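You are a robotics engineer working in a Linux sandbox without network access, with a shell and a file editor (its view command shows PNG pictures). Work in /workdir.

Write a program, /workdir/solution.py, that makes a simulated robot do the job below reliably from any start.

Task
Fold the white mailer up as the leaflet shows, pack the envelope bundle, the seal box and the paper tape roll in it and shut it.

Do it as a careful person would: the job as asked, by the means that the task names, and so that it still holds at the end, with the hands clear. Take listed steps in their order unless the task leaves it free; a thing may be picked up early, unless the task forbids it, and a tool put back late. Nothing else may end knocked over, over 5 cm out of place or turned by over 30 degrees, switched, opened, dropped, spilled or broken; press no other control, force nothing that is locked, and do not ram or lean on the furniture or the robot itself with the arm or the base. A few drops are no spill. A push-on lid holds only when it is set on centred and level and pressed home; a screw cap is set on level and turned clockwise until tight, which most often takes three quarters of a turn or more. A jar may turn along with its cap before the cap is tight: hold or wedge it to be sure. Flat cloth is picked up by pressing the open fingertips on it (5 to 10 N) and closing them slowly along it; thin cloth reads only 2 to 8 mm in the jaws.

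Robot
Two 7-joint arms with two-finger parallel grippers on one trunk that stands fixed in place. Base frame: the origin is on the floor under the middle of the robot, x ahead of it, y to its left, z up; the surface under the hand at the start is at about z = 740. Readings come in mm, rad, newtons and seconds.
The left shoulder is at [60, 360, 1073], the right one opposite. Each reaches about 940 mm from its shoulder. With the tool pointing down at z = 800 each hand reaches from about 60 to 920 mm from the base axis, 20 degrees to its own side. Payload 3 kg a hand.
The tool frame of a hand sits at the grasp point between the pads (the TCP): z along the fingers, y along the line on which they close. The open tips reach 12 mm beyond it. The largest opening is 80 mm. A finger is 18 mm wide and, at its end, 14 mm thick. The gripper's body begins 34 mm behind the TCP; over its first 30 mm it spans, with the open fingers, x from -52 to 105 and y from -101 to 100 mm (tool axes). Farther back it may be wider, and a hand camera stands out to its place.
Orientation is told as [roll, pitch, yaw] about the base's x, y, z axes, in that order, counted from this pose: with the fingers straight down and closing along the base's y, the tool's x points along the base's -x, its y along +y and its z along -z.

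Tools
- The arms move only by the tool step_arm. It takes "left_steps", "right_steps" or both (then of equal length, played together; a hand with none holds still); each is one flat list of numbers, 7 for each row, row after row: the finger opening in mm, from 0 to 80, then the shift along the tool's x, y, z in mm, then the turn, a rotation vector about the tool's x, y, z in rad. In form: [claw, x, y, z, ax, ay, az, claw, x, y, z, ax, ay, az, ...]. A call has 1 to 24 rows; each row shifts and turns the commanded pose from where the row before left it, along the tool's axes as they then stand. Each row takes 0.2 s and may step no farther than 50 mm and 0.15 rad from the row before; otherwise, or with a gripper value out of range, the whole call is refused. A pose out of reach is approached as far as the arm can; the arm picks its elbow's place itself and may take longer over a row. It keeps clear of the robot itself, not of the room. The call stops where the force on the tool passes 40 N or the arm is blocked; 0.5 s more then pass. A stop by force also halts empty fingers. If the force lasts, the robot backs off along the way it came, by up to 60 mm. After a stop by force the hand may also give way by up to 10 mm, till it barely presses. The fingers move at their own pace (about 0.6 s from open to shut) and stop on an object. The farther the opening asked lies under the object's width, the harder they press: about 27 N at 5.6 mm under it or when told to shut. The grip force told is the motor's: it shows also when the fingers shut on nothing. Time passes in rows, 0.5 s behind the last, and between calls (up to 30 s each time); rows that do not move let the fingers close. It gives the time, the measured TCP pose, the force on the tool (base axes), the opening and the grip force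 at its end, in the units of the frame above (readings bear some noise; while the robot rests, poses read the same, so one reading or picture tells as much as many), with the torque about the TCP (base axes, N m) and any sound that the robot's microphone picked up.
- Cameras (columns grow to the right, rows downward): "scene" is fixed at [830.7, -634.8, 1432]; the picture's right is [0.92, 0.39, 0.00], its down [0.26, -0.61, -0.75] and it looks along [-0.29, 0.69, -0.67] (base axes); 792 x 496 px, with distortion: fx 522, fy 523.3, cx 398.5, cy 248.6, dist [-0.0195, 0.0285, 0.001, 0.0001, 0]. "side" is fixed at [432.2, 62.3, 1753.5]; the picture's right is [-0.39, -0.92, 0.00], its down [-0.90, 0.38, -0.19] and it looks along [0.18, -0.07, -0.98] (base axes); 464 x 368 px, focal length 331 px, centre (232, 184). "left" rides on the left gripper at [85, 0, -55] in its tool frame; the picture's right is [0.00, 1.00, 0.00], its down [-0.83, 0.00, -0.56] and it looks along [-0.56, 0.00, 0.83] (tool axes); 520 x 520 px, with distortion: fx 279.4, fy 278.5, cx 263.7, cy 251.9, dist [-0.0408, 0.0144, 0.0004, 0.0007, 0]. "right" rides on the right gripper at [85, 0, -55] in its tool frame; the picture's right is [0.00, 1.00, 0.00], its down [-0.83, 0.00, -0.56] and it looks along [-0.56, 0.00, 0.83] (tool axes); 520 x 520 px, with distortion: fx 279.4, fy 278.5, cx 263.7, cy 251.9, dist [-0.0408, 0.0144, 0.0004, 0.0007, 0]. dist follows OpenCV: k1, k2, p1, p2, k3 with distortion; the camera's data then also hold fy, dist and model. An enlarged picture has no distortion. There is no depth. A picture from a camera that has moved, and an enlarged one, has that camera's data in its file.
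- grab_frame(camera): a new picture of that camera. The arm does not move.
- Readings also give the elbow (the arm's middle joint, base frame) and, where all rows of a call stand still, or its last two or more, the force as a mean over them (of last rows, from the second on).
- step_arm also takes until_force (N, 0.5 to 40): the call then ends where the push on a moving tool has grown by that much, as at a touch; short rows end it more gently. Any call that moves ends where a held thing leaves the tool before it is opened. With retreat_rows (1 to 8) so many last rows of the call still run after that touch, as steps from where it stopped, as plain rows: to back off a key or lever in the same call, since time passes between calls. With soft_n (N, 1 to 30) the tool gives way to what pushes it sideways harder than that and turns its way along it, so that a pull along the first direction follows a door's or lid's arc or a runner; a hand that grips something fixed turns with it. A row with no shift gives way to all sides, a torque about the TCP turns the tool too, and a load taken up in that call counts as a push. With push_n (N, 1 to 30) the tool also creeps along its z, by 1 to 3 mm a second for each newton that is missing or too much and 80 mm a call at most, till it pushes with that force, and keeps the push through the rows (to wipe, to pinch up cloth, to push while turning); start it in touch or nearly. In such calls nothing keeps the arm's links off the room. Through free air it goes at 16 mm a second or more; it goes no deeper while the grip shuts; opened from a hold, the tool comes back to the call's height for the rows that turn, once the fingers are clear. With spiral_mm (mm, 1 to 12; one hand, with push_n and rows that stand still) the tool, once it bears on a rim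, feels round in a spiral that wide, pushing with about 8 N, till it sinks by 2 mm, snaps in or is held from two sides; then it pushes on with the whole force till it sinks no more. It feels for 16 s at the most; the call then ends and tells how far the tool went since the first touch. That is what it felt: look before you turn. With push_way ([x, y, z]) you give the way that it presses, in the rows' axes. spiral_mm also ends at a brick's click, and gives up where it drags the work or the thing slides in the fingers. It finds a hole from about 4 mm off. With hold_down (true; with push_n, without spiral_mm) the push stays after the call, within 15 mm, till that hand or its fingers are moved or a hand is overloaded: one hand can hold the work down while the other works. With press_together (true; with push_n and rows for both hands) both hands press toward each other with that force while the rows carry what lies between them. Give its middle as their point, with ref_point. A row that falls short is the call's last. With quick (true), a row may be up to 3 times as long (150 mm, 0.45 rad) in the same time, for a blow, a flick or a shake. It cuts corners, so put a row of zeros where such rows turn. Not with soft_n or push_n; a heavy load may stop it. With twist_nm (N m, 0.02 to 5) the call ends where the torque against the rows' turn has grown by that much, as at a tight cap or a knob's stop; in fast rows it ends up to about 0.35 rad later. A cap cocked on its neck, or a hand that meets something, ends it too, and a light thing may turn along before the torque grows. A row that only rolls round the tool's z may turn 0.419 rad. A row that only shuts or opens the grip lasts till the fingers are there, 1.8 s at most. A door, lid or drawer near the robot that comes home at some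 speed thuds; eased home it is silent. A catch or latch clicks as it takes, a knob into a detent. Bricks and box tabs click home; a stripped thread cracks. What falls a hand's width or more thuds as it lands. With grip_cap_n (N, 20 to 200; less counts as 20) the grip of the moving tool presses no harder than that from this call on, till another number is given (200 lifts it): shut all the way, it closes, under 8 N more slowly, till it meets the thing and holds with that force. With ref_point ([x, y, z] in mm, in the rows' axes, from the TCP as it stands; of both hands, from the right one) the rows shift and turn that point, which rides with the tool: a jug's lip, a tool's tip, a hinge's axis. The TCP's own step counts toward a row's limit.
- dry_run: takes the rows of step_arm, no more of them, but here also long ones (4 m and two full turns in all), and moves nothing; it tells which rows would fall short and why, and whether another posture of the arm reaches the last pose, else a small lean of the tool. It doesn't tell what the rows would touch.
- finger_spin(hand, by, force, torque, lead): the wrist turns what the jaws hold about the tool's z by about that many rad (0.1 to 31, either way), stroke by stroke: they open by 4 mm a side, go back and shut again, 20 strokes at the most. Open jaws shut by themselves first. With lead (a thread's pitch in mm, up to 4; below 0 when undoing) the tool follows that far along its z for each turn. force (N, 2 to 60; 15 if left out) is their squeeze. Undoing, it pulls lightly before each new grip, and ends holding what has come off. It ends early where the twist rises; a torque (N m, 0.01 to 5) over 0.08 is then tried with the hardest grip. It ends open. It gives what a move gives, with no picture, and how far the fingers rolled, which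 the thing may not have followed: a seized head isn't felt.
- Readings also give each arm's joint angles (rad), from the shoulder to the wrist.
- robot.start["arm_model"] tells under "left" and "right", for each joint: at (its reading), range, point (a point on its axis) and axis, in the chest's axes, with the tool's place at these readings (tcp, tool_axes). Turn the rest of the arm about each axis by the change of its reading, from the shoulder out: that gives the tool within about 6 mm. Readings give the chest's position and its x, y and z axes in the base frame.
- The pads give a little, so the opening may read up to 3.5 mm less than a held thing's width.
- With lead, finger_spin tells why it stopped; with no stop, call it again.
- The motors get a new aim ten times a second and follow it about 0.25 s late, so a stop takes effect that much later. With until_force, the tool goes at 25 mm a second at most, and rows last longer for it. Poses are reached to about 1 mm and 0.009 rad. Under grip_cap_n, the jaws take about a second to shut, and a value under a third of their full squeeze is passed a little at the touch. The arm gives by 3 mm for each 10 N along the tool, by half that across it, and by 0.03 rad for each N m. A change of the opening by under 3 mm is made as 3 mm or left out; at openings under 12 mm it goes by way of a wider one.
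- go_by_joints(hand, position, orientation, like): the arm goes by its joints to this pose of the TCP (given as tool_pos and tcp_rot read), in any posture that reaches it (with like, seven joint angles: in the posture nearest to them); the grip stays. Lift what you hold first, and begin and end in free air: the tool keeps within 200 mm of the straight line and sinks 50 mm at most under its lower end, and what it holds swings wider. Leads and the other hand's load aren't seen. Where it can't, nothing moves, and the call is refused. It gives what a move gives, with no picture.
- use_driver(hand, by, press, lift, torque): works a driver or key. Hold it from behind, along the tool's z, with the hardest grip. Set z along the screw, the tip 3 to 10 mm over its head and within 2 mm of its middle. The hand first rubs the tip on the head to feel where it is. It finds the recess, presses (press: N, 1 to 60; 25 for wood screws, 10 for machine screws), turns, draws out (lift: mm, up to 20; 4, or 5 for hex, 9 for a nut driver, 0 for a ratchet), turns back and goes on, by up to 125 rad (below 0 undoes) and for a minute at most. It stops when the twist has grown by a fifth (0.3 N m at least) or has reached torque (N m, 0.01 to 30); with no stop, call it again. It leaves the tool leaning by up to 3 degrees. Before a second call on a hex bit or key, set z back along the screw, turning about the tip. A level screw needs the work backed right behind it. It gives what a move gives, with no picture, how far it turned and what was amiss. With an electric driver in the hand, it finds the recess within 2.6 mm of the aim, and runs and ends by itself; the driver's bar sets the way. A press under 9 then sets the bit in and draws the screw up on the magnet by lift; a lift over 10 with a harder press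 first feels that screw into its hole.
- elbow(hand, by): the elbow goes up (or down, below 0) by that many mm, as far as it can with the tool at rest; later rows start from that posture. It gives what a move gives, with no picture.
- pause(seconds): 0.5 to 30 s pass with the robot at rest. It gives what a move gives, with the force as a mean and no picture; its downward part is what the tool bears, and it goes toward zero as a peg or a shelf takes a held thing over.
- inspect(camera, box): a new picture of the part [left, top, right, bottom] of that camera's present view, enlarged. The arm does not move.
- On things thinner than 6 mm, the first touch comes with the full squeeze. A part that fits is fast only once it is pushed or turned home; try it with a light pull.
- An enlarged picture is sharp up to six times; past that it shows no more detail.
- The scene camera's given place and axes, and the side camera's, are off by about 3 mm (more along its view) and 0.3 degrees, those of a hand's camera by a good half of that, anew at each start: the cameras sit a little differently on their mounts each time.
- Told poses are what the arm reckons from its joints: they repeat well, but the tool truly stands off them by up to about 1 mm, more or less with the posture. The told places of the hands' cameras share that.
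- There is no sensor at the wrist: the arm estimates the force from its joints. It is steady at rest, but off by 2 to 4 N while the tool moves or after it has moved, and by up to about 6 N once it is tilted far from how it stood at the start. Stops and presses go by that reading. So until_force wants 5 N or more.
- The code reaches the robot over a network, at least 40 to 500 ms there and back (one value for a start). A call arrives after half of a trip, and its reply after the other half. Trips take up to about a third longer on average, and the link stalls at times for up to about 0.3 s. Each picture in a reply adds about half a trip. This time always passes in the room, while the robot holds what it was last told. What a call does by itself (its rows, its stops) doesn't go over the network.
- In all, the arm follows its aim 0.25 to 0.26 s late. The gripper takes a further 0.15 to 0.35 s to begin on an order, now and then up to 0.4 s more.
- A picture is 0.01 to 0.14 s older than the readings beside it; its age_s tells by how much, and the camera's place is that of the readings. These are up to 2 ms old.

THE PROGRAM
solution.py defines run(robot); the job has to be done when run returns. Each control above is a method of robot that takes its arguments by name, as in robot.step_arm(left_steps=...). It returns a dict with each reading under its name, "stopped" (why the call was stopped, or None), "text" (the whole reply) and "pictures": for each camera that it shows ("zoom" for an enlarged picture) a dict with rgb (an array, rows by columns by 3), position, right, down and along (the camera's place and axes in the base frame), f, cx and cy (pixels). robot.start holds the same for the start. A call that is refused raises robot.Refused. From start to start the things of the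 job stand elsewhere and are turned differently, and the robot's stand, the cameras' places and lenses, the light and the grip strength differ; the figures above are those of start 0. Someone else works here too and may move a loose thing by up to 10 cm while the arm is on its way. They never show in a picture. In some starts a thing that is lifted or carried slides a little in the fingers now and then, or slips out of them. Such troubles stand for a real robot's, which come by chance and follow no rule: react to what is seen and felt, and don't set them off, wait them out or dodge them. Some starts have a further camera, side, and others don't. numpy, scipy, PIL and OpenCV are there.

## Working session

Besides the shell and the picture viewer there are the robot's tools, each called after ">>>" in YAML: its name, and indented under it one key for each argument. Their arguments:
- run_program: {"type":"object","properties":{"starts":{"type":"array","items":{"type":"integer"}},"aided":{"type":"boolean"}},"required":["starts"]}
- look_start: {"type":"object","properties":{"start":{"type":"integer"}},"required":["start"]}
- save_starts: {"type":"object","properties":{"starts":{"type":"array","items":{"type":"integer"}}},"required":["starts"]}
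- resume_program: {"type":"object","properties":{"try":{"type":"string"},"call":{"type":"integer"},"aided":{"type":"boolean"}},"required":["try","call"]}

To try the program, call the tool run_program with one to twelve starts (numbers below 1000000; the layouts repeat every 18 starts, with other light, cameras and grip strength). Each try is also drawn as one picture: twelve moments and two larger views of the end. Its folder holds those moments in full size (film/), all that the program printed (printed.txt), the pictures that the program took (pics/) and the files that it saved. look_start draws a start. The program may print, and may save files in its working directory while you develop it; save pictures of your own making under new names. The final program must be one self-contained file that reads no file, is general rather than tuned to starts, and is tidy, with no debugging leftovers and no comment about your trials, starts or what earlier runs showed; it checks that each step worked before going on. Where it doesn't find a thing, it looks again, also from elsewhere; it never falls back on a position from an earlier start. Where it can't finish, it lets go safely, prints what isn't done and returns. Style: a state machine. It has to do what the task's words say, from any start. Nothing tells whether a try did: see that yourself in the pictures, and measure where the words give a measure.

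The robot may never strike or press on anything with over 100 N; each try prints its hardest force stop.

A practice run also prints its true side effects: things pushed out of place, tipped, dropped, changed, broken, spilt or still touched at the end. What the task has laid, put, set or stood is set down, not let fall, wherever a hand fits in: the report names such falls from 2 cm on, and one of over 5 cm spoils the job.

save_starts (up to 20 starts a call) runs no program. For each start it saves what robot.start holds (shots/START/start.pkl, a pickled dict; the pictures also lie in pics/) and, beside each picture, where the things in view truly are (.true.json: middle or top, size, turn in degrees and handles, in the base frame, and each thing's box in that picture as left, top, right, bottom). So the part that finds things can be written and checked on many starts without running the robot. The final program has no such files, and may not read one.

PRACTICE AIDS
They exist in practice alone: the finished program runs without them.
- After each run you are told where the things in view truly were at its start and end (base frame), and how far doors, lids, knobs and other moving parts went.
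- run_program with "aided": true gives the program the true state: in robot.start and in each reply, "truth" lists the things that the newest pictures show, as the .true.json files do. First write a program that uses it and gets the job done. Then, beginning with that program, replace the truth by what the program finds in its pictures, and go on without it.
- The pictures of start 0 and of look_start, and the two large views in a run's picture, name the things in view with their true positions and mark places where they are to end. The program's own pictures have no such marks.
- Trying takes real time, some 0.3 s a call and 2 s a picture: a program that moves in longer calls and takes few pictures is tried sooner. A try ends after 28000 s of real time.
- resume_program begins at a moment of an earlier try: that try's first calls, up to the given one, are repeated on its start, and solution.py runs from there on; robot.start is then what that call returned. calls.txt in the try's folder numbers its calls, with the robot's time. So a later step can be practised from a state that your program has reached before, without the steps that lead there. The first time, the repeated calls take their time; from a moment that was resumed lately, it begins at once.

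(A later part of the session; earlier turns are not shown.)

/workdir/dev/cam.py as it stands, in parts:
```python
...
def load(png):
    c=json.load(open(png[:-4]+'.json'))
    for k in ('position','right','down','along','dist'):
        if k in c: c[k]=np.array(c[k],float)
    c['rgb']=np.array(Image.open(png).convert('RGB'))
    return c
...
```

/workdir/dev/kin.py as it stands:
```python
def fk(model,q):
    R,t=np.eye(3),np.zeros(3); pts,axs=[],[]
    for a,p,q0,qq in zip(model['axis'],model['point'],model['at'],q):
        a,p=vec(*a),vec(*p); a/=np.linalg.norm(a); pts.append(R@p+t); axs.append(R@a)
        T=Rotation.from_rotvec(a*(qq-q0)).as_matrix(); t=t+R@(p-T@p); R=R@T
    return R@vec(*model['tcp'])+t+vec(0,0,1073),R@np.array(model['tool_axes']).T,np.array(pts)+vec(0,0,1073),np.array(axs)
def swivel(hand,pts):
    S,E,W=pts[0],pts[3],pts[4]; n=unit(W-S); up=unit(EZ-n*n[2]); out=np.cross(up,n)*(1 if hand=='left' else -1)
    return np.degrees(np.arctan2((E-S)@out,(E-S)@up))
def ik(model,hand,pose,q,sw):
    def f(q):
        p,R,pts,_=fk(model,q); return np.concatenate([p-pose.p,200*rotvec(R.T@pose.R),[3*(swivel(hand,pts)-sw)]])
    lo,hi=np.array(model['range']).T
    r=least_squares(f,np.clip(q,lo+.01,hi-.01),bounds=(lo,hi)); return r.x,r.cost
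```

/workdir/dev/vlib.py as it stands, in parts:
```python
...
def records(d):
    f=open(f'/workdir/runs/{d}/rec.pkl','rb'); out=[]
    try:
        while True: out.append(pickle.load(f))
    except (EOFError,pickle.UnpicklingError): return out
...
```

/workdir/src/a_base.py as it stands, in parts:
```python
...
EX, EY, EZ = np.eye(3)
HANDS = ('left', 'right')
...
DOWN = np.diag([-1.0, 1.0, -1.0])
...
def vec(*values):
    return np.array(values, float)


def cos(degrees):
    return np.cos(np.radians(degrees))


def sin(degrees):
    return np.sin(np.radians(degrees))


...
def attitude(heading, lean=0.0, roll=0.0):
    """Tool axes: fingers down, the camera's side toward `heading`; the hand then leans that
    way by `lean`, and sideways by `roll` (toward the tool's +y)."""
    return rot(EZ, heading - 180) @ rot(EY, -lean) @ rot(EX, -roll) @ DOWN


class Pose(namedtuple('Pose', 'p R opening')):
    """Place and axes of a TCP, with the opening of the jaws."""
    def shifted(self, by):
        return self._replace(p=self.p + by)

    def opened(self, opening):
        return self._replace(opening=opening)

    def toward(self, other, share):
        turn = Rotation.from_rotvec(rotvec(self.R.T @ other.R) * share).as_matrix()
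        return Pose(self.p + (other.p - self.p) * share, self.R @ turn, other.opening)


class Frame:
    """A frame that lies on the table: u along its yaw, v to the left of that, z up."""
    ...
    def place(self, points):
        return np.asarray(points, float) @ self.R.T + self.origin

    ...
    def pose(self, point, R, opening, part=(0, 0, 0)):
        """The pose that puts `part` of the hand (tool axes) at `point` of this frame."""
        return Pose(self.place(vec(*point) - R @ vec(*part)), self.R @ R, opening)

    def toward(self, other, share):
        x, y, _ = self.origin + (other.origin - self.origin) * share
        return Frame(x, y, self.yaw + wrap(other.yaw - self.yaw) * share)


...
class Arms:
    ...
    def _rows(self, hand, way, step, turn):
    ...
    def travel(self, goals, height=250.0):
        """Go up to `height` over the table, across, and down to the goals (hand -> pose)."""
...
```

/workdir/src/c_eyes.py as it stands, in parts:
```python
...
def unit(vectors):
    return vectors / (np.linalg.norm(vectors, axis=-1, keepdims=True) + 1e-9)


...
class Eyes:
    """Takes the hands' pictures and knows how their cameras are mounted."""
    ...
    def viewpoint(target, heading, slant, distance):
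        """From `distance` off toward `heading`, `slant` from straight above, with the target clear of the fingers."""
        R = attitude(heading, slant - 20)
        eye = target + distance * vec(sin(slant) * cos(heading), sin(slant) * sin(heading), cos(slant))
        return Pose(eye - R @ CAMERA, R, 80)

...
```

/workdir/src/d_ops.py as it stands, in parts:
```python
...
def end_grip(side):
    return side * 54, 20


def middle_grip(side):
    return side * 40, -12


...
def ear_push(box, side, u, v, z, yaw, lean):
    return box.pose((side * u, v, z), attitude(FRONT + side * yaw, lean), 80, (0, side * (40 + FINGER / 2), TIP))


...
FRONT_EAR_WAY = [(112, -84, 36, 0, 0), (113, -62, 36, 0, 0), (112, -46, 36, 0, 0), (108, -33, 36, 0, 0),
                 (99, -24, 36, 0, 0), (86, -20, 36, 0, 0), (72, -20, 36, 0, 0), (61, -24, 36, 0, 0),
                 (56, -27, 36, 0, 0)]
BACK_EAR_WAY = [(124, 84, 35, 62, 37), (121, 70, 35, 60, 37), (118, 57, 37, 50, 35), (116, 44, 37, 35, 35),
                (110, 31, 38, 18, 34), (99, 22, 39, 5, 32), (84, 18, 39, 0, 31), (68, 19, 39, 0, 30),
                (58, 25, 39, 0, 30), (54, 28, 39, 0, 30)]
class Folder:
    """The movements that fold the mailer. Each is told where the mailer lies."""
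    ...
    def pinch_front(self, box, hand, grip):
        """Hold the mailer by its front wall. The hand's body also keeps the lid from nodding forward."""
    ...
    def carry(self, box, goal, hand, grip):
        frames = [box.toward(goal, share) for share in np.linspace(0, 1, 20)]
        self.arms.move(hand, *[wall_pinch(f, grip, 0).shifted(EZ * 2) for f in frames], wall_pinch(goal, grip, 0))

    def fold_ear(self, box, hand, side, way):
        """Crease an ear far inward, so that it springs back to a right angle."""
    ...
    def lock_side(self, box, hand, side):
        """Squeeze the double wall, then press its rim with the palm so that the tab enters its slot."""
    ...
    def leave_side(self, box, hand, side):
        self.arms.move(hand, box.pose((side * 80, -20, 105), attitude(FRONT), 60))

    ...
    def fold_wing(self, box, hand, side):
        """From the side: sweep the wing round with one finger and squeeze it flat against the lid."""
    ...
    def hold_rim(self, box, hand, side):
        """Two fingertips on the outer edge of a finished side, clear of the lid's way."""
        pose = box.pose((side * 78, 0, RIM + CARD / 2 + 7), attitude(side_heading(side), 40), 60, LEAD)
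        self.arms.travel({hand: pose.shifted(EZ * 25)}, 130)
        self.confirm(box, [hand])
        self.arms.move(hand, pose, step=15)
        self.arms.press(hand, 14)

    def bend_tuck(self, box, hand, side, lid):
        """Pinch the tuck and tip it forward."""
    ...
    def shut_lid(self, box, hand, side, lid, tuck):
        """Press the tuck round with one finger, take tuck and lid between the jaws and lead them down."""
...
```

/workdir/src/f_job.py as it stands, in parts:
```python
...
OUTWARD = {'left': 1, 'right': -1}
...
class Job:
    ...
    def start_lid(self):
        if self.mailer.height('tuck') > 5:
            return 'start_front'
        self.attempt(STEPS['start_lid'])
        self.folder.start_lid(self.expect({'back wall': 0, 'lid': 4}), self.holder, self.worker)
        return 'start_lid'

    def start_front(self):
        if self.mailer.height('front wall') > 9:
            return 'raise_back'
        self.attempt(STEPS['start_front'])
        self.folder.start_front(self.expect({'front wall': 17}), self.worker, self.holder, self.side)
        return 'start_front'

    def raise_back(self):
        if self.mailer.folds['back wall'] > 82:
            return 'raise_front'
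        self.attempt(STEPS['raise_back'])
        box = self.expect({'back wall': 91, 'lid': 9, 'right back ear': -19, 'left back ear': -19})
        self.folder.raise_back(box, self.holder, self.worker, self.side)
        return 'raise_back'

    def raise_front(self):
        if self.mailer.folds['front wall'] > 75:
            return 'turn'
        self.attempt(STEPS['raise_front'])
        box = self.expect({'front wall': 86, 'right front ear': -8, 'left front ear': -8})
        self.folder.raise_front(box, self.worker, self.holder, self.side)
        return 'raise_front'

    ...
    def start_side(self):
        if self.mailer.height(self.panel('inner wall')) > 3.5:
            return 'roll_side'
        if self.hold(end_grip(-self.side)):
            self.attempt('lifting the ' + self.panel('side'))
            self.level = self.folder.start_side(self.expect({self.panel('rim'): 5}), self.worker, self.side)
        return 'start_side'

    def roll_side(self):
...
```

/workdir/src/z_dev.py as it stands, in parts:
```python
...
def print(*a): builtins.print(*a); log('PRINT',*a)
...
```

```bash
cd /workdir && cat > dev/ksim.py <<'EOF'
exec(open('/workdir/dev/vlib.py').read()); exec(open('/workdir/dev/kin.py').read())
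M=pickle.load(open('/workdir/shots/0/start.pkl','rb'))['arm_model']
def rod(a,t):
    K=np.array([[0,-a[2],a[1]],[a[2],0,-a[0]],[-a[1],a[0],0]]); return np.eye(3)+np.sin(t)*K+(1-np.cos(t))*K@K
_M={h:(unit(np.array(M[h]['axis'])),np.array(M[h]['point']),np.array(M[h]['at']),np.array(M[h]['tcp']),np.array(M[h]['tool_axes']).T,np.array(M[h]['range'])) for h in HANDS}
def ffk(h,q):
    ax,pt,at,tcp,T0,_=_M[h]; R,t=np.eye(3),vec(0,0,1073); pts=np.zeros((7,3)); axs=np.zeros((7,3))
    for i in range(7):
        pts[i]=R@pt[i]+t; axs[i]=R@ax[i]; T=rod(ax[i],q[i]-at[i]); t=t+R@(pt[i]-T@pt[i]); R=R@T
    return R@tcp+t,R@T0,pts,axs
def dls(h,q,pose,n=2,lam=0.02,w=0.3):
    lo,hi=_M[h][5].T
    for _ in range(n):
        p,R,pts,axs=ffk(h,q); D=pose.R@R.T
        e=np.concatenate([(pose.p-p)/1000,w*0.5*vec(D[2,1]-D[1,2],D[0,2]-D[2,0],D[1,0]-D[0,1])])
        J=np.vstack([np.cross(axs,p-pts).T/1000,w*axs.T])
        q=np.clip(q+J.T@np.linalg.solve(J@J.T+lam**2*np.eye(6),e),lo,hi)
    return q
def segd(a,b,c,d):
    s=np.linspace(0,1,8)[:,None]; return np.linalg.norm((a+(b-a)*s)[:,None]-(c+(d-c)*s)[None],axis=-1).min()
def chain(h,q):
    p,R,pts,_=ffk(h,q); top=p-R[:,2]*207; s=np.linspace(0,1,7)[:,None]
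    return np.vstack([a+(b-a)*s for a,b in((pts[3],pts[4]),(pts[4],top),(top-R[:,2]*45,p-R[:,2]*110))])
def gap(ql,qr): return np.linalg.norm(chain('left',ql)[:,None]-chain('right',qr)[None],axis=-1).min()
if __name__=='__main__' and sys.argv[1:]==['t']:
    print('blocked gap',gap(vec(0.913, 0.702, -0.415, 1.93, 2.787, -0.133, -2.147),vec(0.658, 0.534, 0.026, 2.19, 0.956, 0.3, -1.789)))
    B=Frame(560,40,-90)
    for h,side,q0,q1 in(('left',-1,[-0.77, 0.84, 0.96, 2.12, -0.34, 0.18, -0.86],[1.32, 0.5, -0.73, 2.36, 0.96, -0.02, -0.24]),('right',1,[-0.57, 0.85, 0.89, 2.04, -0.47, 0.15, -0.62],[1.45, 0.59, -0.8, 2.28, 0.62, 0.06, 0.22]),('left',-1,[2.52, -0.7, -2.28, 2.12, 0.22, 0.18, -1.28],[2.19, -1.17, -1.73, 2.31, -1.94, 1.11, 1.53]),('right',1,[2.6, -0.82, -2.27, 2.05, -0.32, 0.12, -0.74],[2.62, -0.74, -2.04, 2.16, -1.66, 0.77, 1.7])):
        way=[ear_push(B,side,*p).shifted(EZ*90) for p in BACK_EAR_WAY]; q=vec(*q0)
        for a,b in zip(way,way[1:]):
            for s in np.linspace(0,1,7)[1:]: q=dls(h,q,a.toward(b,s),4,.005)
        print(q,q1)
    R=[k for kind,n,k in records('047_start1') if kind=='joints']
    print('min gaps 047',sorted((round(gap(vec(*k['left'][0]),vec(*k['right'][0]))),k['at']) for k in R)[:6])
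    for h in HANDS:
        for a,b in zip(R,R[1:]):
            P=[Pose(vec(*k[h][2]),Rotation.from_euler('xyz',k[h][3]).as_matrix()@DOWN,0) for k in(a,b)]
            if np.linalg.norm(P[0].p-P[1].p)<200: continue
            q=vec(*a[h][0])
            for s in np.linspace(0,1,30)[1:]: q=dls(h,q,P[0].toward(P[1],s))
            print(h[0],b['at'],*[round(swivel(h,ffk(h,x)[2])) for x in(vec(*a[h][0]),q,vec(*b[h][0]))],end='; ')
EOF
python3 dev/ksim.py t
```

```text
blocked gap 164.0368976013778
[ 1.32  0.5  -0.73  2.36  0.97 -0.02 -0.25] [1.32, 0.5, -0.73, 2.36, 0.96, -0.02, -0.24]
[ 1.45  0.59 -0.8   2.28  0.61  0.06  0.22] [1.45, 0.59, -0.8, 2.28, 0.62, 0.06, 0.22]
[ 2.86 -0.67 -2.25  2.09  1.56 -0.58 -1.28] [2.19, -1.17, -1.73, 2.31, -1.94, 1.11, 1.53]
[ 2.86 -0.78 -2.23  1.95  1.56 -0.58 -1.26] [2.62, -0.74, -2.04, 2.16, -1.66, 0.77, 1.7]
min gaps 047 [(148, 'survey:1493'), (148, 'survey:1493'), (150, 'survey:1493'), (150, 'survey:1493'), (151, 'survey:1493'), (151, 'survey:1493')]
l survey:1493 -2 4 4; l hover:1130 4 2 2; l overviews:1405 0 2 0; l survey:1493 0 6 5; l stand_aside:1444 5 -1 -1; l survey:1493 -9 9 8; l slide:846 8 2 3; l look:1383 2 5 3; l come_to:874 3 6 8; l look:1383 8 3 3; l come_to:874 3 5 5; l look:1383 5 4 4; l come_to:874 4 5 5; l look:1383 5 4 4; l come_to:874 4 -10 1; l look:1383 1 0 0; l come_to:874 0 -1 0; l look:1383 6 0 0; r survey:1493 -3 0 0; r stand_aside:1444 0 5 4; r hover:1130 1 1 0; r overviews:1405 0 -6 -10; r survey:1493 -10 2 1; r slide:846 1 -2 -1; r look:1383 0 -1 0; r come_to:874 0 -1 1; r look:1383 1 -1 0; r come_to:874 0 7 9; r look:1383 8 -1 0; r come_to:874 0 7 8; r look:1383 8 -1 0; r come_to:874 0 1 2; r raise_back:915 1 11 7; r raise_back:915 7 15 16; r raise_back:917 16 17 16; r look:1383 6 -2 -2; r come_to:874 -2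 -4 21; r look:1383 21 51 -2; r stand_aside:1444 -2 -5 -5; r look:1383 -4 -2 -2; r stand_aside:1444 -2 -4 -4; r look:1383 -5 -2 -2; r stand_aside:1444 -2 -4 -4; r look:1383 -5 -2 -2; r stand_aside:1444 -2 -4 -4; r look:1383 -4 -2 -2; 
```

```bash
cd /workdir && cat > dev/k2.py <<'EOF'
__name__='x'
exec(open('/workdir/dev/ksim.py').read())
class Kin(Arms):
    def __init__(s): s.q={}; s.aim={}; s.clicks=0; s.reset()
    def reset(s): s.j6={h:9 for h in HANDS}; s.lim={h:9 for h in HANDS}; s.gap=999; s.err=0
    def put(s,h,pose,sw):
        s.q[h]=ik(M[h],h,pose,vec(-.8,.5,1.2,2.2,-.3,1,-.5) if sw>10 else vec(1.2,.5,-1,2.2,.3,1,-.5) if sw<-10 else vec(.3,0,0,2.2,0,1,-.5),sw)[0]; s.aim[h]=pose
    def measured(s,h): return s.aim[h].opened(2.3)
    def call(s,*a,**k): pass
    def press(s,*a): pass
    def touch(s,h,way,reach=12): return s.aim[h].shifted(way*6)
    def settle(s,hands): pass
    def play(s,ways,step=40,turn=.14,**o):
        rows={h:s._rows(h,w,25,.1) for h,w in ways.items()}
        for i in range(max(map(len,rows.values()))):
            for h,w in rows.items():
                if i<len(w):
                    q=s.q[h]=dls(h,s.q[h],w[i],3,.005); s.j6[h]=min(s.j6[h],q[5]); lo,hi=_M[h][5].T; s.lim[h]=min(s.lim[h],(q-lo).min(),(hi-q).min())
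            s.gap=min(s.gap,gap(s.q['left'],s.q['right']))
        for h,w in rows.items(): s.aim[h]=w[-1]; s.err=max(s.err,np.linalg.norm(ffk(h,s.q[h])[0]-w[-1].p))
        return None,None
def trial(op,B,sl,sr,flat):
    A=Kin(); W=Folder(A,lambda *a:None); mid=B.place((0,70,0) if flat else (0,0,100))
    for h,sw in zip(HANDS,(sl,sr)): A.put(h,Eyes.viewpoint(mid,180-OUTWARD[h]*70,36,420),sw)
    op(A,W,B); return f"{A.j6['left']:5.2f} {A.j6['right']:5.2f} l{A.lim['left']:.1f},{A.lim['right']:.1f} g{A.gap:3.0f}"+(f' E{A.err:.0f}' if A.err>3 else '')
F,K='left','right'
def ears(A,W,B): W.pinch_front(B,F,end_grip(-1)); A.gap=999; W.fold_ear(B,K,1,BACK_EAR_WAY)
def fear(A,W,B): W.pinch_front(B,F,end_grip(-1)); A.gap=999; W.fold_ear(B,K,1,FRONT_EAR_WAY)
def side(A,W,B): W.pinch_front(B,F,end_grip(-1)); A.gap=999; W.start_side(B,K,1); W.roll_side(B,K,1,0); A.clicks=-1; W.lock_side(B,K,1)
def wing(A,W,B): W.pinch_front(B,F,middle_grip(-1)); A.gap=999; W.fold_wing(B,K,1)
def tuck(A,W,B): W.hold_rim(B,F,-1); A.gap=999; W.bend_tuck(B,K,1,6)
def shut(A,W,B): W.hold_rim(B,F,-1); A.gap=999; W.shut_lid(B,K,1,-11,60)
def back(A,W,B): W.raise_back(B,F,K,1)
def front(A,W,B): W.raise_front(B,K,F,1)
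def lid(A,W,B): W.start_lid(B,F,K)
def sfront(A,W,B): W.start_front(B,K,F,1)
def turn(A,W,B):
    A.travel({K:Pose(vec(450,B.origin[1]-330,1030),attitude(210),80)}); W.pinch_front(B,F,end_grip(-1)); W.carry(B,Frame(560,B.origin[1]-20,-90),F,end_grip(-1))
if sys.argv[1:]:
  for name in sys.argv[1].split(','):
    flat=name in('back','front','lid','sfront','turn')
    for sw in sys.argv[2:]:
        sl,sr=map(int,sw.split(','))
        print(name,sw,' | '.join(trial(globals()[name],Frame(x,y,180 if flat else -90),sl,sr,flat) for x,y in ([(590,-100),(590,20),(590,160),(660,-100),(660,160)] if flat else [(530,-120),(530,120),(560,0),(590,-120),(590,120)])),flush=True)
EOF
(python3 dev/k2.py ears 0,0 30,0 30,-30 30,50 30,65 30,80 ; python3 dev/k2.py fear,side 0,0 30,30 30,65; python3 dev/k2.py wing 0,0 30,0 30,-25 30,30 30,70 ) > /tmp/a.txt & (python3 dev/k2.py tuck,shut 0,0 0,30 0,60 -20,45; python3 dev/k2.py back 0,0 30,0 50,0 50,-20;  python3 dev/k2.py front 0,0 0,30 0,50 30,50; python3 dev/k2.py lid,sfront,turn 0,0 30,30 ) > /tmp/b.txt; wait; cat /tmp/a.txt /tmp/b.txt
```

```text
ears 0,0 -0.15 -0.02 l0.4,0.0 g161 |  0.18 -0.44 l0.3,0.0 g117 | -0.16 -0.24 l0.4,0.0 g149 | -0.05 -0.12 l0.5,0.0 g165 |  0.15 -0.58 l0.5,0.0 g121 E3
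ears 30,0 -0.06 -0.02 l0.5,0.0 g161 | -0.29 -0.44 l0.2,0.0 g138 | -0.21 -0.24 l0.4,0.0 g149 |  0.15 -0.12 l0.7,0.0 g165 | -0.17 -0.58 l0.4,0.0 g132 E3
ears 30,-30 -0.06 -0.58 l0.5,0.0 g180 E29 | -0.29 -0.58 l0.2,0.0 g319 E180 | -0.21 -0.58 l0.4,0.0 g234 E104 |  0.15 -0.58 l0.7,0.0 g163 E28 | -0.17 -0.02 l0.4,0.6 g193
ears 30,50 -0.06 -0.57 l0.5,0.0 g193 | -0.29  0.09 l0.2,0.1 g193 | -0.21 -0.48 l0.4,0.1 g193 |  0.15 -0.45 l0.7,0.1 g193 | -0.17  0.14 l0.4,0.2 g193
ears 30,65 -0.06  0.31 l0.5,0.3 g193 | -0.29  0.47 l0.2,0.2 g193 | -0.21  0.44 l0.4,0.2 g193 |  0.15  0.31 l0.7,0.2 g193 | -0.17  0.46 l0.4,0.2 g193
ears 30,80 -0.06  0.73 l0.5,0.0 g193 | -0.29  0.70 l0.2,0.0 g193 | -0.21  0.70 l0.4,0.0 g193 |  0.15  0.68 l0.7,0.0 g193 | -0.17  0.67 l0.4,0.0 g193
fear 0,0 -0.15  0.19 l0.4,0.3 g196 |  0.18  0.35 l0.3,0.6 g196 | -0.16  0.29 l0.4,0.5 g196 | -0.05  0.28 l0.5,0.5 g196 |  0.15  0.43 l0.5,0.8 g196
fear 30,30 -0.06  0.20 l0.5,0.0 g196 | -0.29  0.48 l0.2,0.3 g196 | -0.21  0.36 l0.4,0.2 g196 |  0.15  0.34 l0.7,0.2 g196 | -0.17  0.60 l0.4,0.8 g196
fear 30,65 -0.06  0.37 l0.5,0.3 g196 | -0.29  0.76 l0.2,0.6 g196 | -0.21  0.63 l0.4,0.6 g196 |  0.15  0.58 l0.7,0.5 g196 | -0.17  0.85 l0.4,0.7 g196
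side 0,0 -0.15  0.16 l0.4,0.4 g167 |  0.18  0.27 l0.3,0.6 g167 | -0.16  0.24 l0.4,0.6 g167 | -0.05  0.27 l0.5,0.6 g167 |  0.15  0.37 l0.5,0.8 g167
side 30,30 -0.06  0.22 l0.5,0.0 g167 | -0.29  0.45 l0.2,0.2 g167 | -0.21  0.37 l0.4,0.2 g167 |  0.15  0.39 l0.7,0.2 g167 | -0.17  0.56 l0.4,0.8 g167
side 30,65 -0.06  0.49 l0.5,0.5 g167 | -0.29  0.71 l0.2,0.6 g167 | -0.21  0.65 l0.4,0.7 g167 |  0.15  0.65 l0.7,0.7 g167 | -0.17  0.80 l0.4,0.5 g167
wing 0,0  0.65  0.97 l0.9,0.6 g204 |  0.45  0.66 l0.4,0.8 g204 |  0.52  0.82 l0.8,0.7 g204 |  0.67  1.00 l0.9,0.8 g204 |  0.42  0.73 l0.6,0.9 g204
wing 30,0  0.94  0.97 l0.8,0.6 g204 |  0.19  0.66 l0.0,0.8 g208 E26 |  0.35  0.82 l0.2,0.7 g204 |  1.00  1.00 l0.7,0.8 g204 |  0.19  0.73 l0.1,0.9 g204
wing 30,-25  0.94  1.02 l0.8,0.1 g204 |  0.19  0.50 l0.0,0.0 g209 E26 |  0.35  0.74 l0.2,0.1 g204 |  1.00  0.85 l0.7,0.4 g204 |  0.19  0.84 l0.1,0.7 g204
wing 30,30  0.94  0.49 l0.8,0.4 g204 |  0.19  0.15 l0.0,0.1 g208 E26 |  0.35  0.34 l0.2,0.2 g204 |  1.00  0.59 l0.7,0.3 g204 |  0.19  0.30 l0.1,0.0 g204
wing 30,70  0.94  0.61 l0.8,0.0 g204 |  0.19  0.19 l0.0,0.0 g208 E26 |  0.35  0.42 l0.2,0.0 g204 |  1.00  0.68 l0.7,0.0 g204 |  0.19  0.32 l0.1,0.0 g204
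tuck 0,0  0.54  0.16 l0.8,0.5 g169 |  0.79  0.23 l0.6,0.8 g169 |  0.68  0.08 l0.7,0.7 g169 |  0.53 -0.58 l1.0,0.0 g172 E9 |  0.79  0.13 l0.8,0.7 g169
tuck 0,30  0.54 -0.58 l0.8,0.0 g170 E7 |  0.79  0.76 l0.6,0.8 g169 |  0.68 -0.32 l0.7,0.3 g169 |  0.53 -0.58 l1.0,0.0 g167 E21 |  0.79  0.77 l0.8,0.8 g169
tuck 0,60  0.54  0.56 l0.8,0.5 g169 |  0.79  1.02 l0.6,0.7 g169 |  0.68  0.84 l0.7,0.6 g169 |  0.53  0.67 l1.0,0.4 g169 |  0.79  0.97 l0.8,0.6 g169
tuck -20,45  0.08  0.36 l0.0,0.5 g189 E25 |  0.58  0.88 l0.0,0.8 g169 |  0.35  0.66 l0.0,0.7 g169 |  0.85  0.46 l0.6,0.5 g169 |  0.51  0.86 l0.3,0.7 g169
shut 0,0  0.54  0.04 l0.8,0.5 g171 |  0.79  0.43 l0.6,0.0 g171 E34 |  0.68  0.20 l0.7,0.6 g171 |  0.53  0.08 l1.0,0.7 g171 |  0.79 -0.58 l0.8,0.0 g 87 E780
shut 0,30  0.54  0.07 l0.8,0.4 g171 |  0.79  1.00 l0.6,0.0 g 37 E295 |  0.68  0.52 l0.7,0.6 g171 |  0.53  0.38 l1.0,0.6 g171 |  0.79 -0.58 l0.8,0.0 g100 E1088
shut 0,60  0.54  0.62 l0.8,0.6 g171 |  0.79  1.25 l0.6,0.0 g 37 E205 |  0.68  0.87 l0.7,0.5 g171 |  0.53  0.74 l1.0,0.6 g171 |  0.79 -0.58 l0.8,0.0 g 61 E998
shut -20,45  0.08  0.38 l0.0,0.6 g193 E25 |  0.58  1.11 l0.0,0.0 g 37 E305 |  0.35  0.68 l0.0,0.6 g171 |  0.85  0.52 l0.6,0.6 g171 |  0.51  0.16 l0.3,0.0 g202 E828
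back 0,0  0.26  0.27 l0.5,0.6 g152 |  0.28  0.29 l0.1,0.7 g152 | -0.32  0.28 l0.2,0.8 g157 |  0.25  0.41 l0.8,0.9 g150 |  0.18  0.39 l0.1,0.7 g160
back 30,0  0.62  0.27 l0.1,0.6 g152 | -0.05  0.29 l0.2,0.7 g152 |  0.01  0.28 l0.0,0.8 g162 E78 |  0.55  0.41 l0.3,0.9 g150 | -0.21  0.39 l0.1,0.7 g160
back 50,0  0.72  0.27 l0.1,0.6 g152 | -0.05  0.29 l0.2,0.7 g152 | -0.45  0.28 l0.1,0.8 g157 |  0.71  0.41 l0.3,0.9 g150 | -0.21  0.39 l0.0,0.7 g160
back 50,-20  0.72  0.19 l0.1,0.2 g163 | -0.05  0.17 l0.2,0.0 g186 E16 | -0.45  0.62 l0.1,0.8 g147 |  0.71  0.67 l0.3,0.9 g113 | -0.21  0.71 l0.0,0.7 g143
front 0,0  0.16 -0.20 l0.7,0.2 g175 |  0.18  0.41 l0.8,0.1 g163 |  0.27  0.39 l0.6,0.5 g156 |  0.33  0.27 l0.8,0.2 g176 |  0.40  0.38 l0.9,0.8 g153
front 0,30  0.16 -0.08 l0.7,0.0 g175 |  0.18  0.03 l0.8,0.2 g163 |  0.27  0.61 l0.6,0.2 g156 |  0.33 -0.12 l0.8,0.1 g176 |  0.40  0.66 l0.9,0.4 g153
front 0,50  0.16 -0.21 l0.7,0.3 g175 |  0.18  0.02 l0.8,0.2 g163 |  0.27  0.77 l0.6,0.2 g156 |  0.33 -0.12 l0.8,0.1 g176 |  0.40  0.78 l0.9,0.3 g153
front 30,50  0.32 -0.21 l0.5,0.3 g192 |  0.29  0.02 l0.6,0.2 g192 |  0.33  0.77 l0.6,0.2 g192 |  0.43 -0.12 l0.5,0.1 g192 |  0.50  0.78 l0.5,0.3 g192
lid 0,0  0.71  0.33 l0.8,0.6 g243 |  0.54  0.35 l0.8,0.7 g243 |  0.41  0.42 l0.6,0.8 g243 |  0.83  0.47 l0.6,0.9 g243 |  0.55  0.56 l0.9,0.9 g243
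lid 30,30  0.82  0.57 l0.6,0.6 g243 |  0.79  0.62 l0.7,0.7 g243 |  0.63  0.73 l0.6,0.8 g243 |  0.88  0.74 l0.5,0.8 g243 |  0.79  0.81 l0.7,0.7 g243
sfront 0,0  0.45  0.34 l1.0,0.6 g158 |  0.34  0.40 l0.8,0.7 g158 |  0.27  0.56 l0.6,0.8 g158 |  0.58  0.48 l0.9,0.9 g158 |  0.40  0.74 l0.9,0.6 g158
sfront 30,30  0.75  0.41 l0.8,0.6 g158 |  0.65  0.52 l0.8,0.7 g158 |  0.52  0.72 l0.6,0.6 g158 |  0.80  0.62 l0.7,0.7 g158 |  0.69  0.85 l0.8,0.4 g158
turn 0,0  0.30  0.86 l0.6,0.4 g339 |  0.31  0.79 l0.6,0.4 g339 |  0.37  0.75 l0.4,0.5 g339 |  0.25  0.86 l0.0,0.4 g339 E153 |  0.31  0.79 l0.5,0.5 g339
turn 30,30  0.42  0.87 l0.3,0.4 g339 |  0.36  0.81 l0.4,0.4 g339 |  0.30  0.80 l0.5,0.6 g339 |  0.77  0.88 l0.0,0.5 g339 E334 |  0.35  0.82 l0.3,0.6 g339
```

```bash
cd /workdir && python3 - <<'EOF'
import sys; sys.argv=['']
exec(open('/workdir/dev/ksim.py').read())
ql,qr=vec(0.913, 0.702, -0.415, 1.93, 2.787, -0.133, -2.147),vec(0.658, 0.534, 0.026, 2.19, 0.956, 0.3, -1.789)
for h,q in(('left',ql),('right',qr)):
    p,R,pts,ax=ffk(h,q); print(h,'E',pts[3],'W',pts[4],'top',p-R[:,2]*207,'a6',ax[5])
W=ffk('right',qr)[2][4]; a=ffk('right',qr)[3][5]
for s in(1,-1): print(s,[np.linalg.norm(chain('left',ql)-(W+s*a*d),axis=1).min().round() for d in(0,40,70)])
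for h in HANDS:
  for sw in(0,35,65):
    P=Pose(vec(450,OUTWARD[h]*330,1030),attitude(180-OUTWARD[h]*30),80)
    q,c=ik(M[h],h,P,vec(-1.5,.5,1.9,2.4,-.3,1,-.5) if sw else vec(.1,-.3,0,2.4,0,1,-.5),sw); print(h,sw,q,ffk(h,q)[2][3])
EOF
```

```text
left E [ 246.32  173.2  1265.51] W [513.42  83.69 991.83] top [471.49 157.25 967.86] a6 [-0.72 -0.55 -0.42]
right E [ 242.1  -216.56 1303.02] W [419.2  -67.82 985.55] top [505.1  -86.66 980.56] a6 [0.22 0.91 0.34]
1 [np.float64(179.0), np.float64(141.0), np.float64(112.0)]
-1 [np.float64(179.0), np.float64(215.0), np.float64(244.0)]
left 0 [ 0.08 -0.43 -0.    2.63 -0.    0.95 -0.45] [   3.58  364.34 1394.67]
left 35 [-2.1   0.7   2.23  2.59 -0.6   1.11  0.03] [  33.36  535.01 1347.46]
left 65 [-1.76  1.12  2.02  2.54 -0.96  1.44  0.32] [  82.95  638.75 1241.64]
right 0 [ 0.08 -0.43  0.    2.63  0.    0.95 -0.45] [   3.59 -364.34 1394.62]
right 35 [-2.1   0.7   2.23  2.59 -0.6   1.11  0.04] [  33.39 -535.   1347.44]
right 65 [-1.76  1.12  2.02  2.54 -0.96  1.44  0.32] [  82.98 -638.73 1241.62]
```

```bash
cd /workdir && python3 - <<'EOF'
p='dev/ksim.py'; s=open(p).read()
s=s.replace("p,R,pts,_=ffk(h,q); top","p,R,pts,ax=ffk(h,q); top").replace("((pts[3],pts[4]),(pts[4],top),","((pts[3],pts[4]),(pts[4]+70*ax[5],(pts[3]+pts[4])/2),(pts[4],top),")
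open(p,'w').write(s)
p='dev/k2.py'; s=open(p).read()
s=s.replace("vec(-.8,.5,1.2,2.2,-.3,1,-.5) if sw>10","vec(-1.8,.9,2,2.5,-.7,1.2,0) if sw>10")
a=s.index('def trial'); b=s.index("F,K='left'")
s=s[:a]+'''def trial(op,B,sf,sk,mirror):
    global F,K,S
    A=Kin(); W=Folder(A,lambda *a:None); F,K,S=('right','left',-1) if mirror else ('left','right',1)
    if mirror: B=Frame(B.origin[0],-B.origin[1],0 if B.yaw==180 else -90)
    for h,sw in zip((F,K),(sf,sk)): A.put(h,Pose(vec(480,OUTWARD[h]*330,1030),attitude(180-OUTWARD[h]*30),80),sw)
    op(A,W,B); return A.j6[F],A.j6[K],A.lim[F],A.lim[K],A.gap,-A.err
def one(A,B): A.travel({K:Eyes.viewpoint(B.place((S*50,0,80)),180-OUTWARD[K]*60,30,330)})
def side(A,W,B):
    W.pinch_front(B,F,end_grip(-S)); one(A,B); W.fold_ear(B,K,S,FRONT_EAR_WAY); one(A,B); W.fold_ear(B,K,S,BACK_EAR_WAY); one(A,B)
    W.start_side(B,K,S); one(A,B); W.roll_side(B,K,S,0); W.lock_side(B,K,S); W.leave_side(B,K,S); one(A,B)
def wing(A,W,B): W.pinch_front(B,F,middle_grip(-S)); one(A,B); W.fold_wing(B,K,S); one(A,B)
def shut(A,W,B): W.hold_rim(B,F,-S); one(A,B); W.bend_tuck(B,K,S,6); one(A,B); W.shut_lid(B,K,S,-11,60)
def back(A,W,B): W.raise_back(B,F,K,S)
def front(A,W,B): W.raise_front(B,K,F,S)
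def lid(A,W,B): W.start_lid(B,F,K)
def sfront(A,W,B): W.start_front(B,K,F,S)
def turn(A,W,B):
    G=Frame(560,B.origin[1]-20*S,-90); W.pinch_front(B,F,end_grip(-S)); W.carry(B,G,F,end_grip(-S)); B=G
    one(A,B); W.fold_ear(B,K,S,FRONT_EAR_WAY); one(A,B); W.fold_ear(B,K,S,BACK_EAR_WAY); one(A,B); W.roll_side(B,K,S,0); W.lock_side(B,K,S)
if sys.argv[1:]:
  for name in sys.argv[1].split(','):
    flat=name in('back','front','lid','sfront','turn')
    for sw in sys.argv[2:]:
        sf,sk=map(int,sw.split(','))
        r=np.array([[trial(globals()[name],Frame(x,y,180 if flat else -90),sf,sk,m) for m in(0,1)] for x,y in ([(590,-90),(590,40),(590,160),(650,-80),(660,160)] if flat else [(530,-120),(530,120),(560,0),(590,-120),(590,120)])])
        print(name,sw,' | '.join('{:5.2f} {:5.2f} l{:.1f},{:.1f} g{:.0f}/{:.0f}'.format(*x.min(0)[:4],*x[:,4])+(f' E{-x[:,5].min():.0f}' if x[:,5].min()<-3 else '') for x in r),flush=True)
'''
open(p,'w').write(s)
EOF
(python3 dev/k2.py side 0,65 35,65 65,65 65,75; python3 dev/k2.py wing 0,0 65,0; python3 dev/k2.py turn 0,65 35,65 65,65 ) > /tmp/a.txt & (python3 dev/k2.py shut 0,0 0,50 0,65; python3 dev/k2.py back 0,0 35,0 65,0 80,0;  python3 dev/k2.py front 0,0 0,65 35,80 65,65; python3 dev/k2.py lid,sfront 0,0 65,65 ) > /tmp/b.txt; wait; cat /tmp/a.txt /tmp/b.txt
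```

```text
side 0,65 -0.15  0.70 l0.4,0.0 g167/167 |  0.18  0.37 l0.3,0.3 g167/109 | -0.14  0.52 l0.4,0.2 g167/164 | -0.05  0.64 l0.5,0.0 g167/167 |  0.23  0.42 l0.4,0.2 g167/123
side 35,65 -0.08  0.70 l0.5,0.0 g167/167 | -0.07  0.37 l0.3,0.3 g167/167 | -0.22  0.52 l0.4,0.2 g167/167 |  0.09  0.64 l0.5,0.0 g167/167 |  0.04  0.42 l0.5,0.2 g167/167
side 65,65  0.69  0.70 l0.4,0.0 g167/167 |  0.81  0.37 l0.3,0.3 g167/167 |  0.73  0.52 l0.4,0.2 g167/167 |  0.71  0.64 l0.3,0.0 g167/167 |  0.80  0.42 l0.3,0.2 g167/167
side 65,75  0.69  0.73 l0.4,0.0 g167/167 |  0.81  0.58 l0.3,0.1 g167/167 |  0.73  0.70 l0.4,0.0 g167/167 |  0.71  0.68 l0.3,0.0 g167/167 |  0.80  0.60 l0.3,0.1 g167/167
wing 0,0  0.73  0.71 l0.5,0.5 g134/184 |  0.38  0.47 l0.4,0.5 g184/184 |  0.55  0.62 l0.5,0.5 g184/184 |  0.76  0.76 l0.5,0.5 g151/184 |  0.38  0.50 l0.5,0.5 g184/184
wing 65,0  1.21  0.71 l0.6,0.5 g134/184 |  1.13  0.47 l0.5,0.5 g184/184 |  1.16  0.62 l0.6,0.5 g184/184 |  1.24  0.76 l0.5,0.5 g151/184 |  1.15  0.50 l0.6,0.5 g184/184
turn 0,65  0.30  0.66 l0.5,0.0 g167/166 |  0.32  0.49 l0.5,0.2 g167/134 |  0.40  0.38 l0.4,0.3 g167/117 |  0.25  0.65 l0.0,0.1 g167/82 E62 |  0.37  0.38 l0.4,0.3 g167/119
turn 35,65  0.42  0.66 l0.3,0.0 g167/167 |  0.43  0.49 l0.3,0.2 g167/167 |  0.54  0.38 l0.3,0.3 g167/167 |  0.92  0.65 l0.0,0.1 g27/21 E118 |  0.52  0.38 l0.3,0.3 g167/167
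turn 65,65  0.91  0.66 l0.1,0.0 g167/167 |  0.98  0.49 l0.1,0.2 g167/167 |  1.08  0.38 l0.1,0.3 g167/167 | -0.00  0.65 l0.0,0.1 g167/167 E27 |  1.05  0.38 l0.1,0.3 g167/167
shut 0,0  0.49  0.07 l0.5,0.4 g126/113 |  0.64  0.43 l0.4,0.0 g38/140 E205 |  0.59  0.21 l0.5,0.5 g146/135 |  0.50 -0.58 l0.5,0.0 g171/145 E35 |  0.65 -0.58 l0.5,0.0 g60/11 E586
shut 0,50  0.49  0.73 l0.5,0.4 g169/141 |  0.64  0.43 l0.4,0.0 g109/38 E205 |  0.59  0.41 l0.5,0.6 g169/140 |  0.50  0.70 l0.5,0.4 g169/145 |  0.65 -0.58 l0.5,0.0 g25/89 E1133
shut 0,65  0.49  1.00 l0.5,0.3 g169/141 |  0.64  0.44 l0.4,0.0 g116/39 E292 |  0.59  1.00 l0.5,0.4 g169/140 |  0.50  0.96 l0.5,0.3 g169/145 |  0.65 -0.58 l0.5,0.0 g29/32 E984
back 0,0  0.48  0.28 l0.2,0.5 g117/140 |  0.38  0.30 l0.0,0.5 g92/153 | -0.39  0.21 l0.2,0.5 g131/161 |  0.41  0.39 l0.4,0.5 g132/146 |  0.17  0.34 l0.1,0.5 g115/163
back 35,0  0.16  0.28 l0.2,0.5 g152/140 | -0.08  0.30 l0.3,0.5 g148/153 | -0.14  0.21 l0.0,0.5 g103/166 E78 |  0.19  0.39 l0.2,0.5 g145/146 | -0.21  0.34 l0.1,0.5 g130/163
back 65,0  0.76  0.28 l0.1,0.5 g109/140 |  0.61  0.30 l0.0,0.5 g95/153 |  0.61  0.21 l0.1,0.5 g118/161 |  0.80  0.39 l0.2,0.5 g116/146 |  0.72  0.34 l0.3,0.5 g130/163
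back 80,0  1.02  0.28 l0.1,0.5 g110/140 |  1.00  0.30 l0.1,0.5 g104/153 |  1.04  0.21 l0.3,0.5 g131/161 |  1.04  0.39 l0.2,0.5 g118/146 |  1.04  0.34 l0.4,0.5 g130/163
front 0,0  0.13  0.26 l0.5,0.0 g189/141 |  0.16  0.44 l0.5,0.1 g166/122 |  0.27  0.56 l0.5,0.3 g159/108 |  0.27  0.26 l0.5,0.2 g185/140 |  0.40  0.53 l0.5,0.5 g156/108
front 0,65  0.13  0.57 l0.5,0.1 g189/141 |  0.16  0.71 l0.5,0.1 g166/121 |  0.27  0.84 l0.5,0.2 g159/108 |  0.27  0.70 l0.5,0.2 g185/140 |  0.40  0.88 l0.5,0.3 g156/108
front 35,80  0.28  1.01 l0.5,0.2 g192/190 |  0.31  1.01 l0.5,0.1 g192/170 |  0.46  1.06 l0.5,0.1 g192/155 |  0.43  1.03 l0.5,0.3 g192/177 |  0.58  1.08 l0.4,0.3 g192/150
front 65,65  0.67  0.57 l0.2,0.1 g192/191 |  0.76  0.71 l0.1,0.1 g192/192 |  0.90  0.84 l0.1,0.2 g192/174 |  0.74  0.70 l0.1,0.2 g192/192 |  0.93  0.88 l0.0,0.3 g192/166
lid 0,0  0.71  0.33 l0.5,0.5 g204/243 |  0.53  0.35 l0.5,0.5 g235/243 |  0.41  0.43 l0.5,0.5 g243/241 |  0.83  0.45 l0.5,0.5 g207/243 |  0.55  0.56 l0.5,0.5 g243/237
lid 65,65  1.16  1.21 l0.4,0.3 g243/243 |  1.12  1.15 l0.4,0.4 g243/243 |  1.13  1.12 l0.4,0.4 g243/243 |  1.21  1.21 l0.3,0.3 g243/243 |  1.17  1.16 l0.4,0.3 g243/243
sfront 0,0  0.45  0.35 l0.5,0.5 g123/158 |  0.33  0.41 l0.5,0.5 g158/158 |  0.27  0.55 l0.5,0.5 g158/158 |  0.55  0.47 l0.5,0.5 g131/158 |  0.40  0.73 l0.5,0.5 g158/158
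sfront 65,65  1.09  0.98 l0.4,0.3 g158/158 |  1.11  0.96 l0.4,0.3 g158/158 |  1.17  0.98 l0.4,0.3 g158/158 |  1.13  1.02 l0.4,0.3 g158/158 |  1.18  1.06 l0.3,0.2 g158/158
```

```bash
cd /workdir && python3 - <<'EOF'
p='dev/k2.py'; s=open(p).read()
s=s.replace("A.put(h,Pose(vec(480,OUTWARD[h]*330,1030),attitude(180-OUTWARD[h]*30),80),sw)","A.put(h,Eyes.viewpoint(B.place((0,70,0) if B.yaw!=-90 else (0,0,100)),180-OUTWARD[h]*70,36,420),sw)\n    A.sw=sk")
s=s.replace("def one(A,B): A.travel({K:Eyes.viewpoint(B.place((S*50,0,80)),180-OUTWARD[K]*60,30,330)})","def one(A,B):\n    A.travel({K:Eyes.viewpoint(B.place((S*50,0,80)),180-OUTWARD[K]*60,30,330)})\n    if abs(swivel(K,ffk(K,A.q[K])[2])-A.sw)>8: A.put(K,A.aim[K],A.sw); RES[0]+=1\nRES=[0]")
s=s.replace("s.lim[h]=min(s.lim[h],(q-lo).min(),(hi-q).min())","mg=np.minimum(q-lo,hi-q); s.lim[h]=min(s.lim[h],np.floor(mg.min()*10)/10+(mg.argmin()+1)/100)").replace("l{:.1f},{:.1f}","l{:.2f},{:.2f}")
s=s.replace("for x in r),flush","for x in r),RES,flush").replace("(530,-120),(530,120),(560,0),(590,-120),(590,120)])])","(530,-120),(530,120),(560,0),(590,-120),(590,120)][:] if name!='shut' else [(530,-140),(560,-60),(530,10),(600,10),(600,-140)])])").replace("(650,-80),(660,160)]","(640,-50),(660,160)]")
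open(p,'w').write(s)
EOF
(python3 dev/k2.py side 65,58 65,65 65,72; python3 dev/k2.py wing 65,0; python3 dev/k2.py turn 50,65 65,65;python3 dev/k2.py lid,sfront 65,65 ) > /tmp/a.txt & (python3 dev/k2.py shut 0,55 0,65; python3 dev/k2.py back 65,0 65,65 75,75 80,80 0,75;  python3 dev/k2.py front 55,65 65,65 75,75 ) > /tmp/b.txt; wait; cat /tmp/a.txt /tmp/b.txt
```

```text
side 65,58  0.68  0.32 l0.42,0.22 g167/167 |  0.50  0.41 l0.34,0.22 g167/167 |  0.60  0.41 l0.52,0.22 g167/167 |  0.68  0.32 l0.32,0.22 g167/167 |  0.55  0.43 l0.52,0.22 g167/167 [18]
side 65,65  0.68  0.56 l0.42,0.12 g167/167 |  0.50  0.56 l0.34,0.12 g167/167 |  0.60  0.56 l0.52,0.12 g167/167 |  0.68  0.53 l0.32,0.12 g167/167 |  0.55  0.41 l0.52,0.22 g167/167 [34]
side 65,72  0.68  0.72 l0.42,0.02 g167/167 |  0.50  0.66 l0.34,0.02 g167/167 |  0.60  0.68 l0.52,0.02 g167/167 |  0.68  0.67 l0.32,0.02 g167/167 |  0.55  0.54 l0.52,0.12 g167/167 [50]
wing 65,0  1.21  0.74 l0.52,0.54 g169/174 |  0.76  0.47 l0.44,0.74 g174/174 |  1.06  0.62 l0.72,0.64 g174/174 |  1.23  0.76 l0.52,0.64 g167/174 |  0.93  0.53 l0.64,0.92 g174/174 [0]
turn 50,65  0.69  0.55 l0.12,0.12 g167/167 |  0.69  0.55 l0.22,0.12 g167/167 |  0.69  0.54 l0.22,0.12 g167/167 |  0.66  0.56 l0.12,0.12 g167/167 |  0.67  0.52 l0.22,0.12 g167/167 [20]
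turn 65,65  0.90  0.55 l0.02,0.12 g167/167 |  0.92  0.55 l0.02,0.12 g167/167 |  0.94  0.54 l0.12,0.12 g167/167 |  0.89  0.56 l0.02,0.12 g167/167 |  0.92  0.52 l0.12,0.12 g167/167 [40]
lid 65,65  1.16  1.02 l0.32,0.52 g243/243 |  1.07  1.05 l0.42,0.42 g243/243 |  1.00  1.09 l0.52,0.42 g243/243 |  1.17  1.06 l0.32,0.42 g243/243 |  1.07  1.12 l0.42,0.32 g243/243 [0]
sfront 65,65  1.09  0.80 l0.42,0.52 g158/158 |  1.05  0.87 l0.42,0.42 g158/158 |  1.01  0.97 l0.52,0.22 g158/158 |  1.10  0.89 l0.42,0.42 g158/158 |  1.05  1.05 l0.42,0.22 g158/158 [0]
shut 0,55  0.51  0.67 l0.84,0.34 g169/142 |  0.61  0.80 l0.74,0.52 g169/141 |  0.70  0.88 l0.64,0.52 g169/139 |  0.69  0.30 l0.84,0.02 g14/98 E268 |  0.50  0.70 l1.02,0.35 g169/147 [10]
shut 0,65  0.51  0.87 l0.84,0.34 g169/142 |  0.61  0.97 l0.74,0.42 g169/141 |  0.70  1.05 l0.64,0.32 g169/139 |  0.69  0.30 l0.84,0.02 g25/39 E196 |  0.50  0.87 l1.02,0.35 g169/147 [20]
back 65,0  0.88  0.27 l0.07,0.64 g106/142 |  0.62  0.30 l0.07,0.64 g95/153 | -0.33  0.28 l0.24,0.82 g132/157 |  0.83  0.37 l0.17,0.74 g112/151 |  0.47  0.39 l0.27,0.72 g129/160 [0]
back 65,65  0.88  0.66 l0.07,0.22 g122/189 |  0.62  0.65 l0.07,0.12 g118/184 | -0.33  0.64 l0.24,0.12 g163/192 |  0.83  0.72 l0.17,0.12 g130/192 |  0.47  0.69 l0.27,0.02 g137/192 [0]
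back 75,75  1.04  0.81 l0.17,0.02 g123/190 |  0.88  0.78 l0.07,0.02 g122/188 |  0.69  0.73 l0.17,0.02 g127/192 |  1.00  0.84 l0.27,0.02 g132/192 |  0.79  0.76 l0.37,0.02 g146/192 [0]
back 80,80  1.12  0.88 l0.17,0.02 g124/191 |  1.00  0.78 l0.17,0.02 g124/191 |  0.85  0.73 l0.27,0.02 g132/192 |  1.08  0.86 l0.27,0.02 g133/192 |  0.92  0.76 l0.42,0.02 g149/192 [0]
back 0,75  0.25  0.81 l0.47,0.02 g153/192 |  0.32  0.78 l0.07,0.02 g116/182 | -0.32  0.73 l0.14,0.02 g164/192 |  0.19  0.84 l0.57,0.02 g149/192 |  0.16  0.76 l0.17,0.02 g125/192 [0]
front 55,65  0.56 -0.19 l0.22,0.23 g192/192 |  0.57  0.67 l0.32,0.07 g192/191 |  0.61  0.91 l0.32,0.17 g192/169 |  0.61  0.53 l0.22,0.17 g192/190 |  0.70  0.92 l0.22,0.37 g192/160 [0]
front 65,65  0.67 -0.19 l0.12,0.23 g192/192 |  0.69  0.67 l0.12,0.07 g192/192 |  0.74  0.91 l0.22,0.17 g192/172 |  0.71  0.53 l0.12,0.17 g192/192 |  0.81  0.92 l0.12,0.37 g192/164 [0]
front 75,75  0.79  0.50 l0.02,0.07 g192/190 |  0.82  0.86 l0.02,0.07 g192/192 |  0.88  1.04 l0.02,0.17 g192/174 |  0.82  0.77 l0.02,0.17 g192/192 |  0.92  1.05 l0.02,0.37 g192/166 [0]
```

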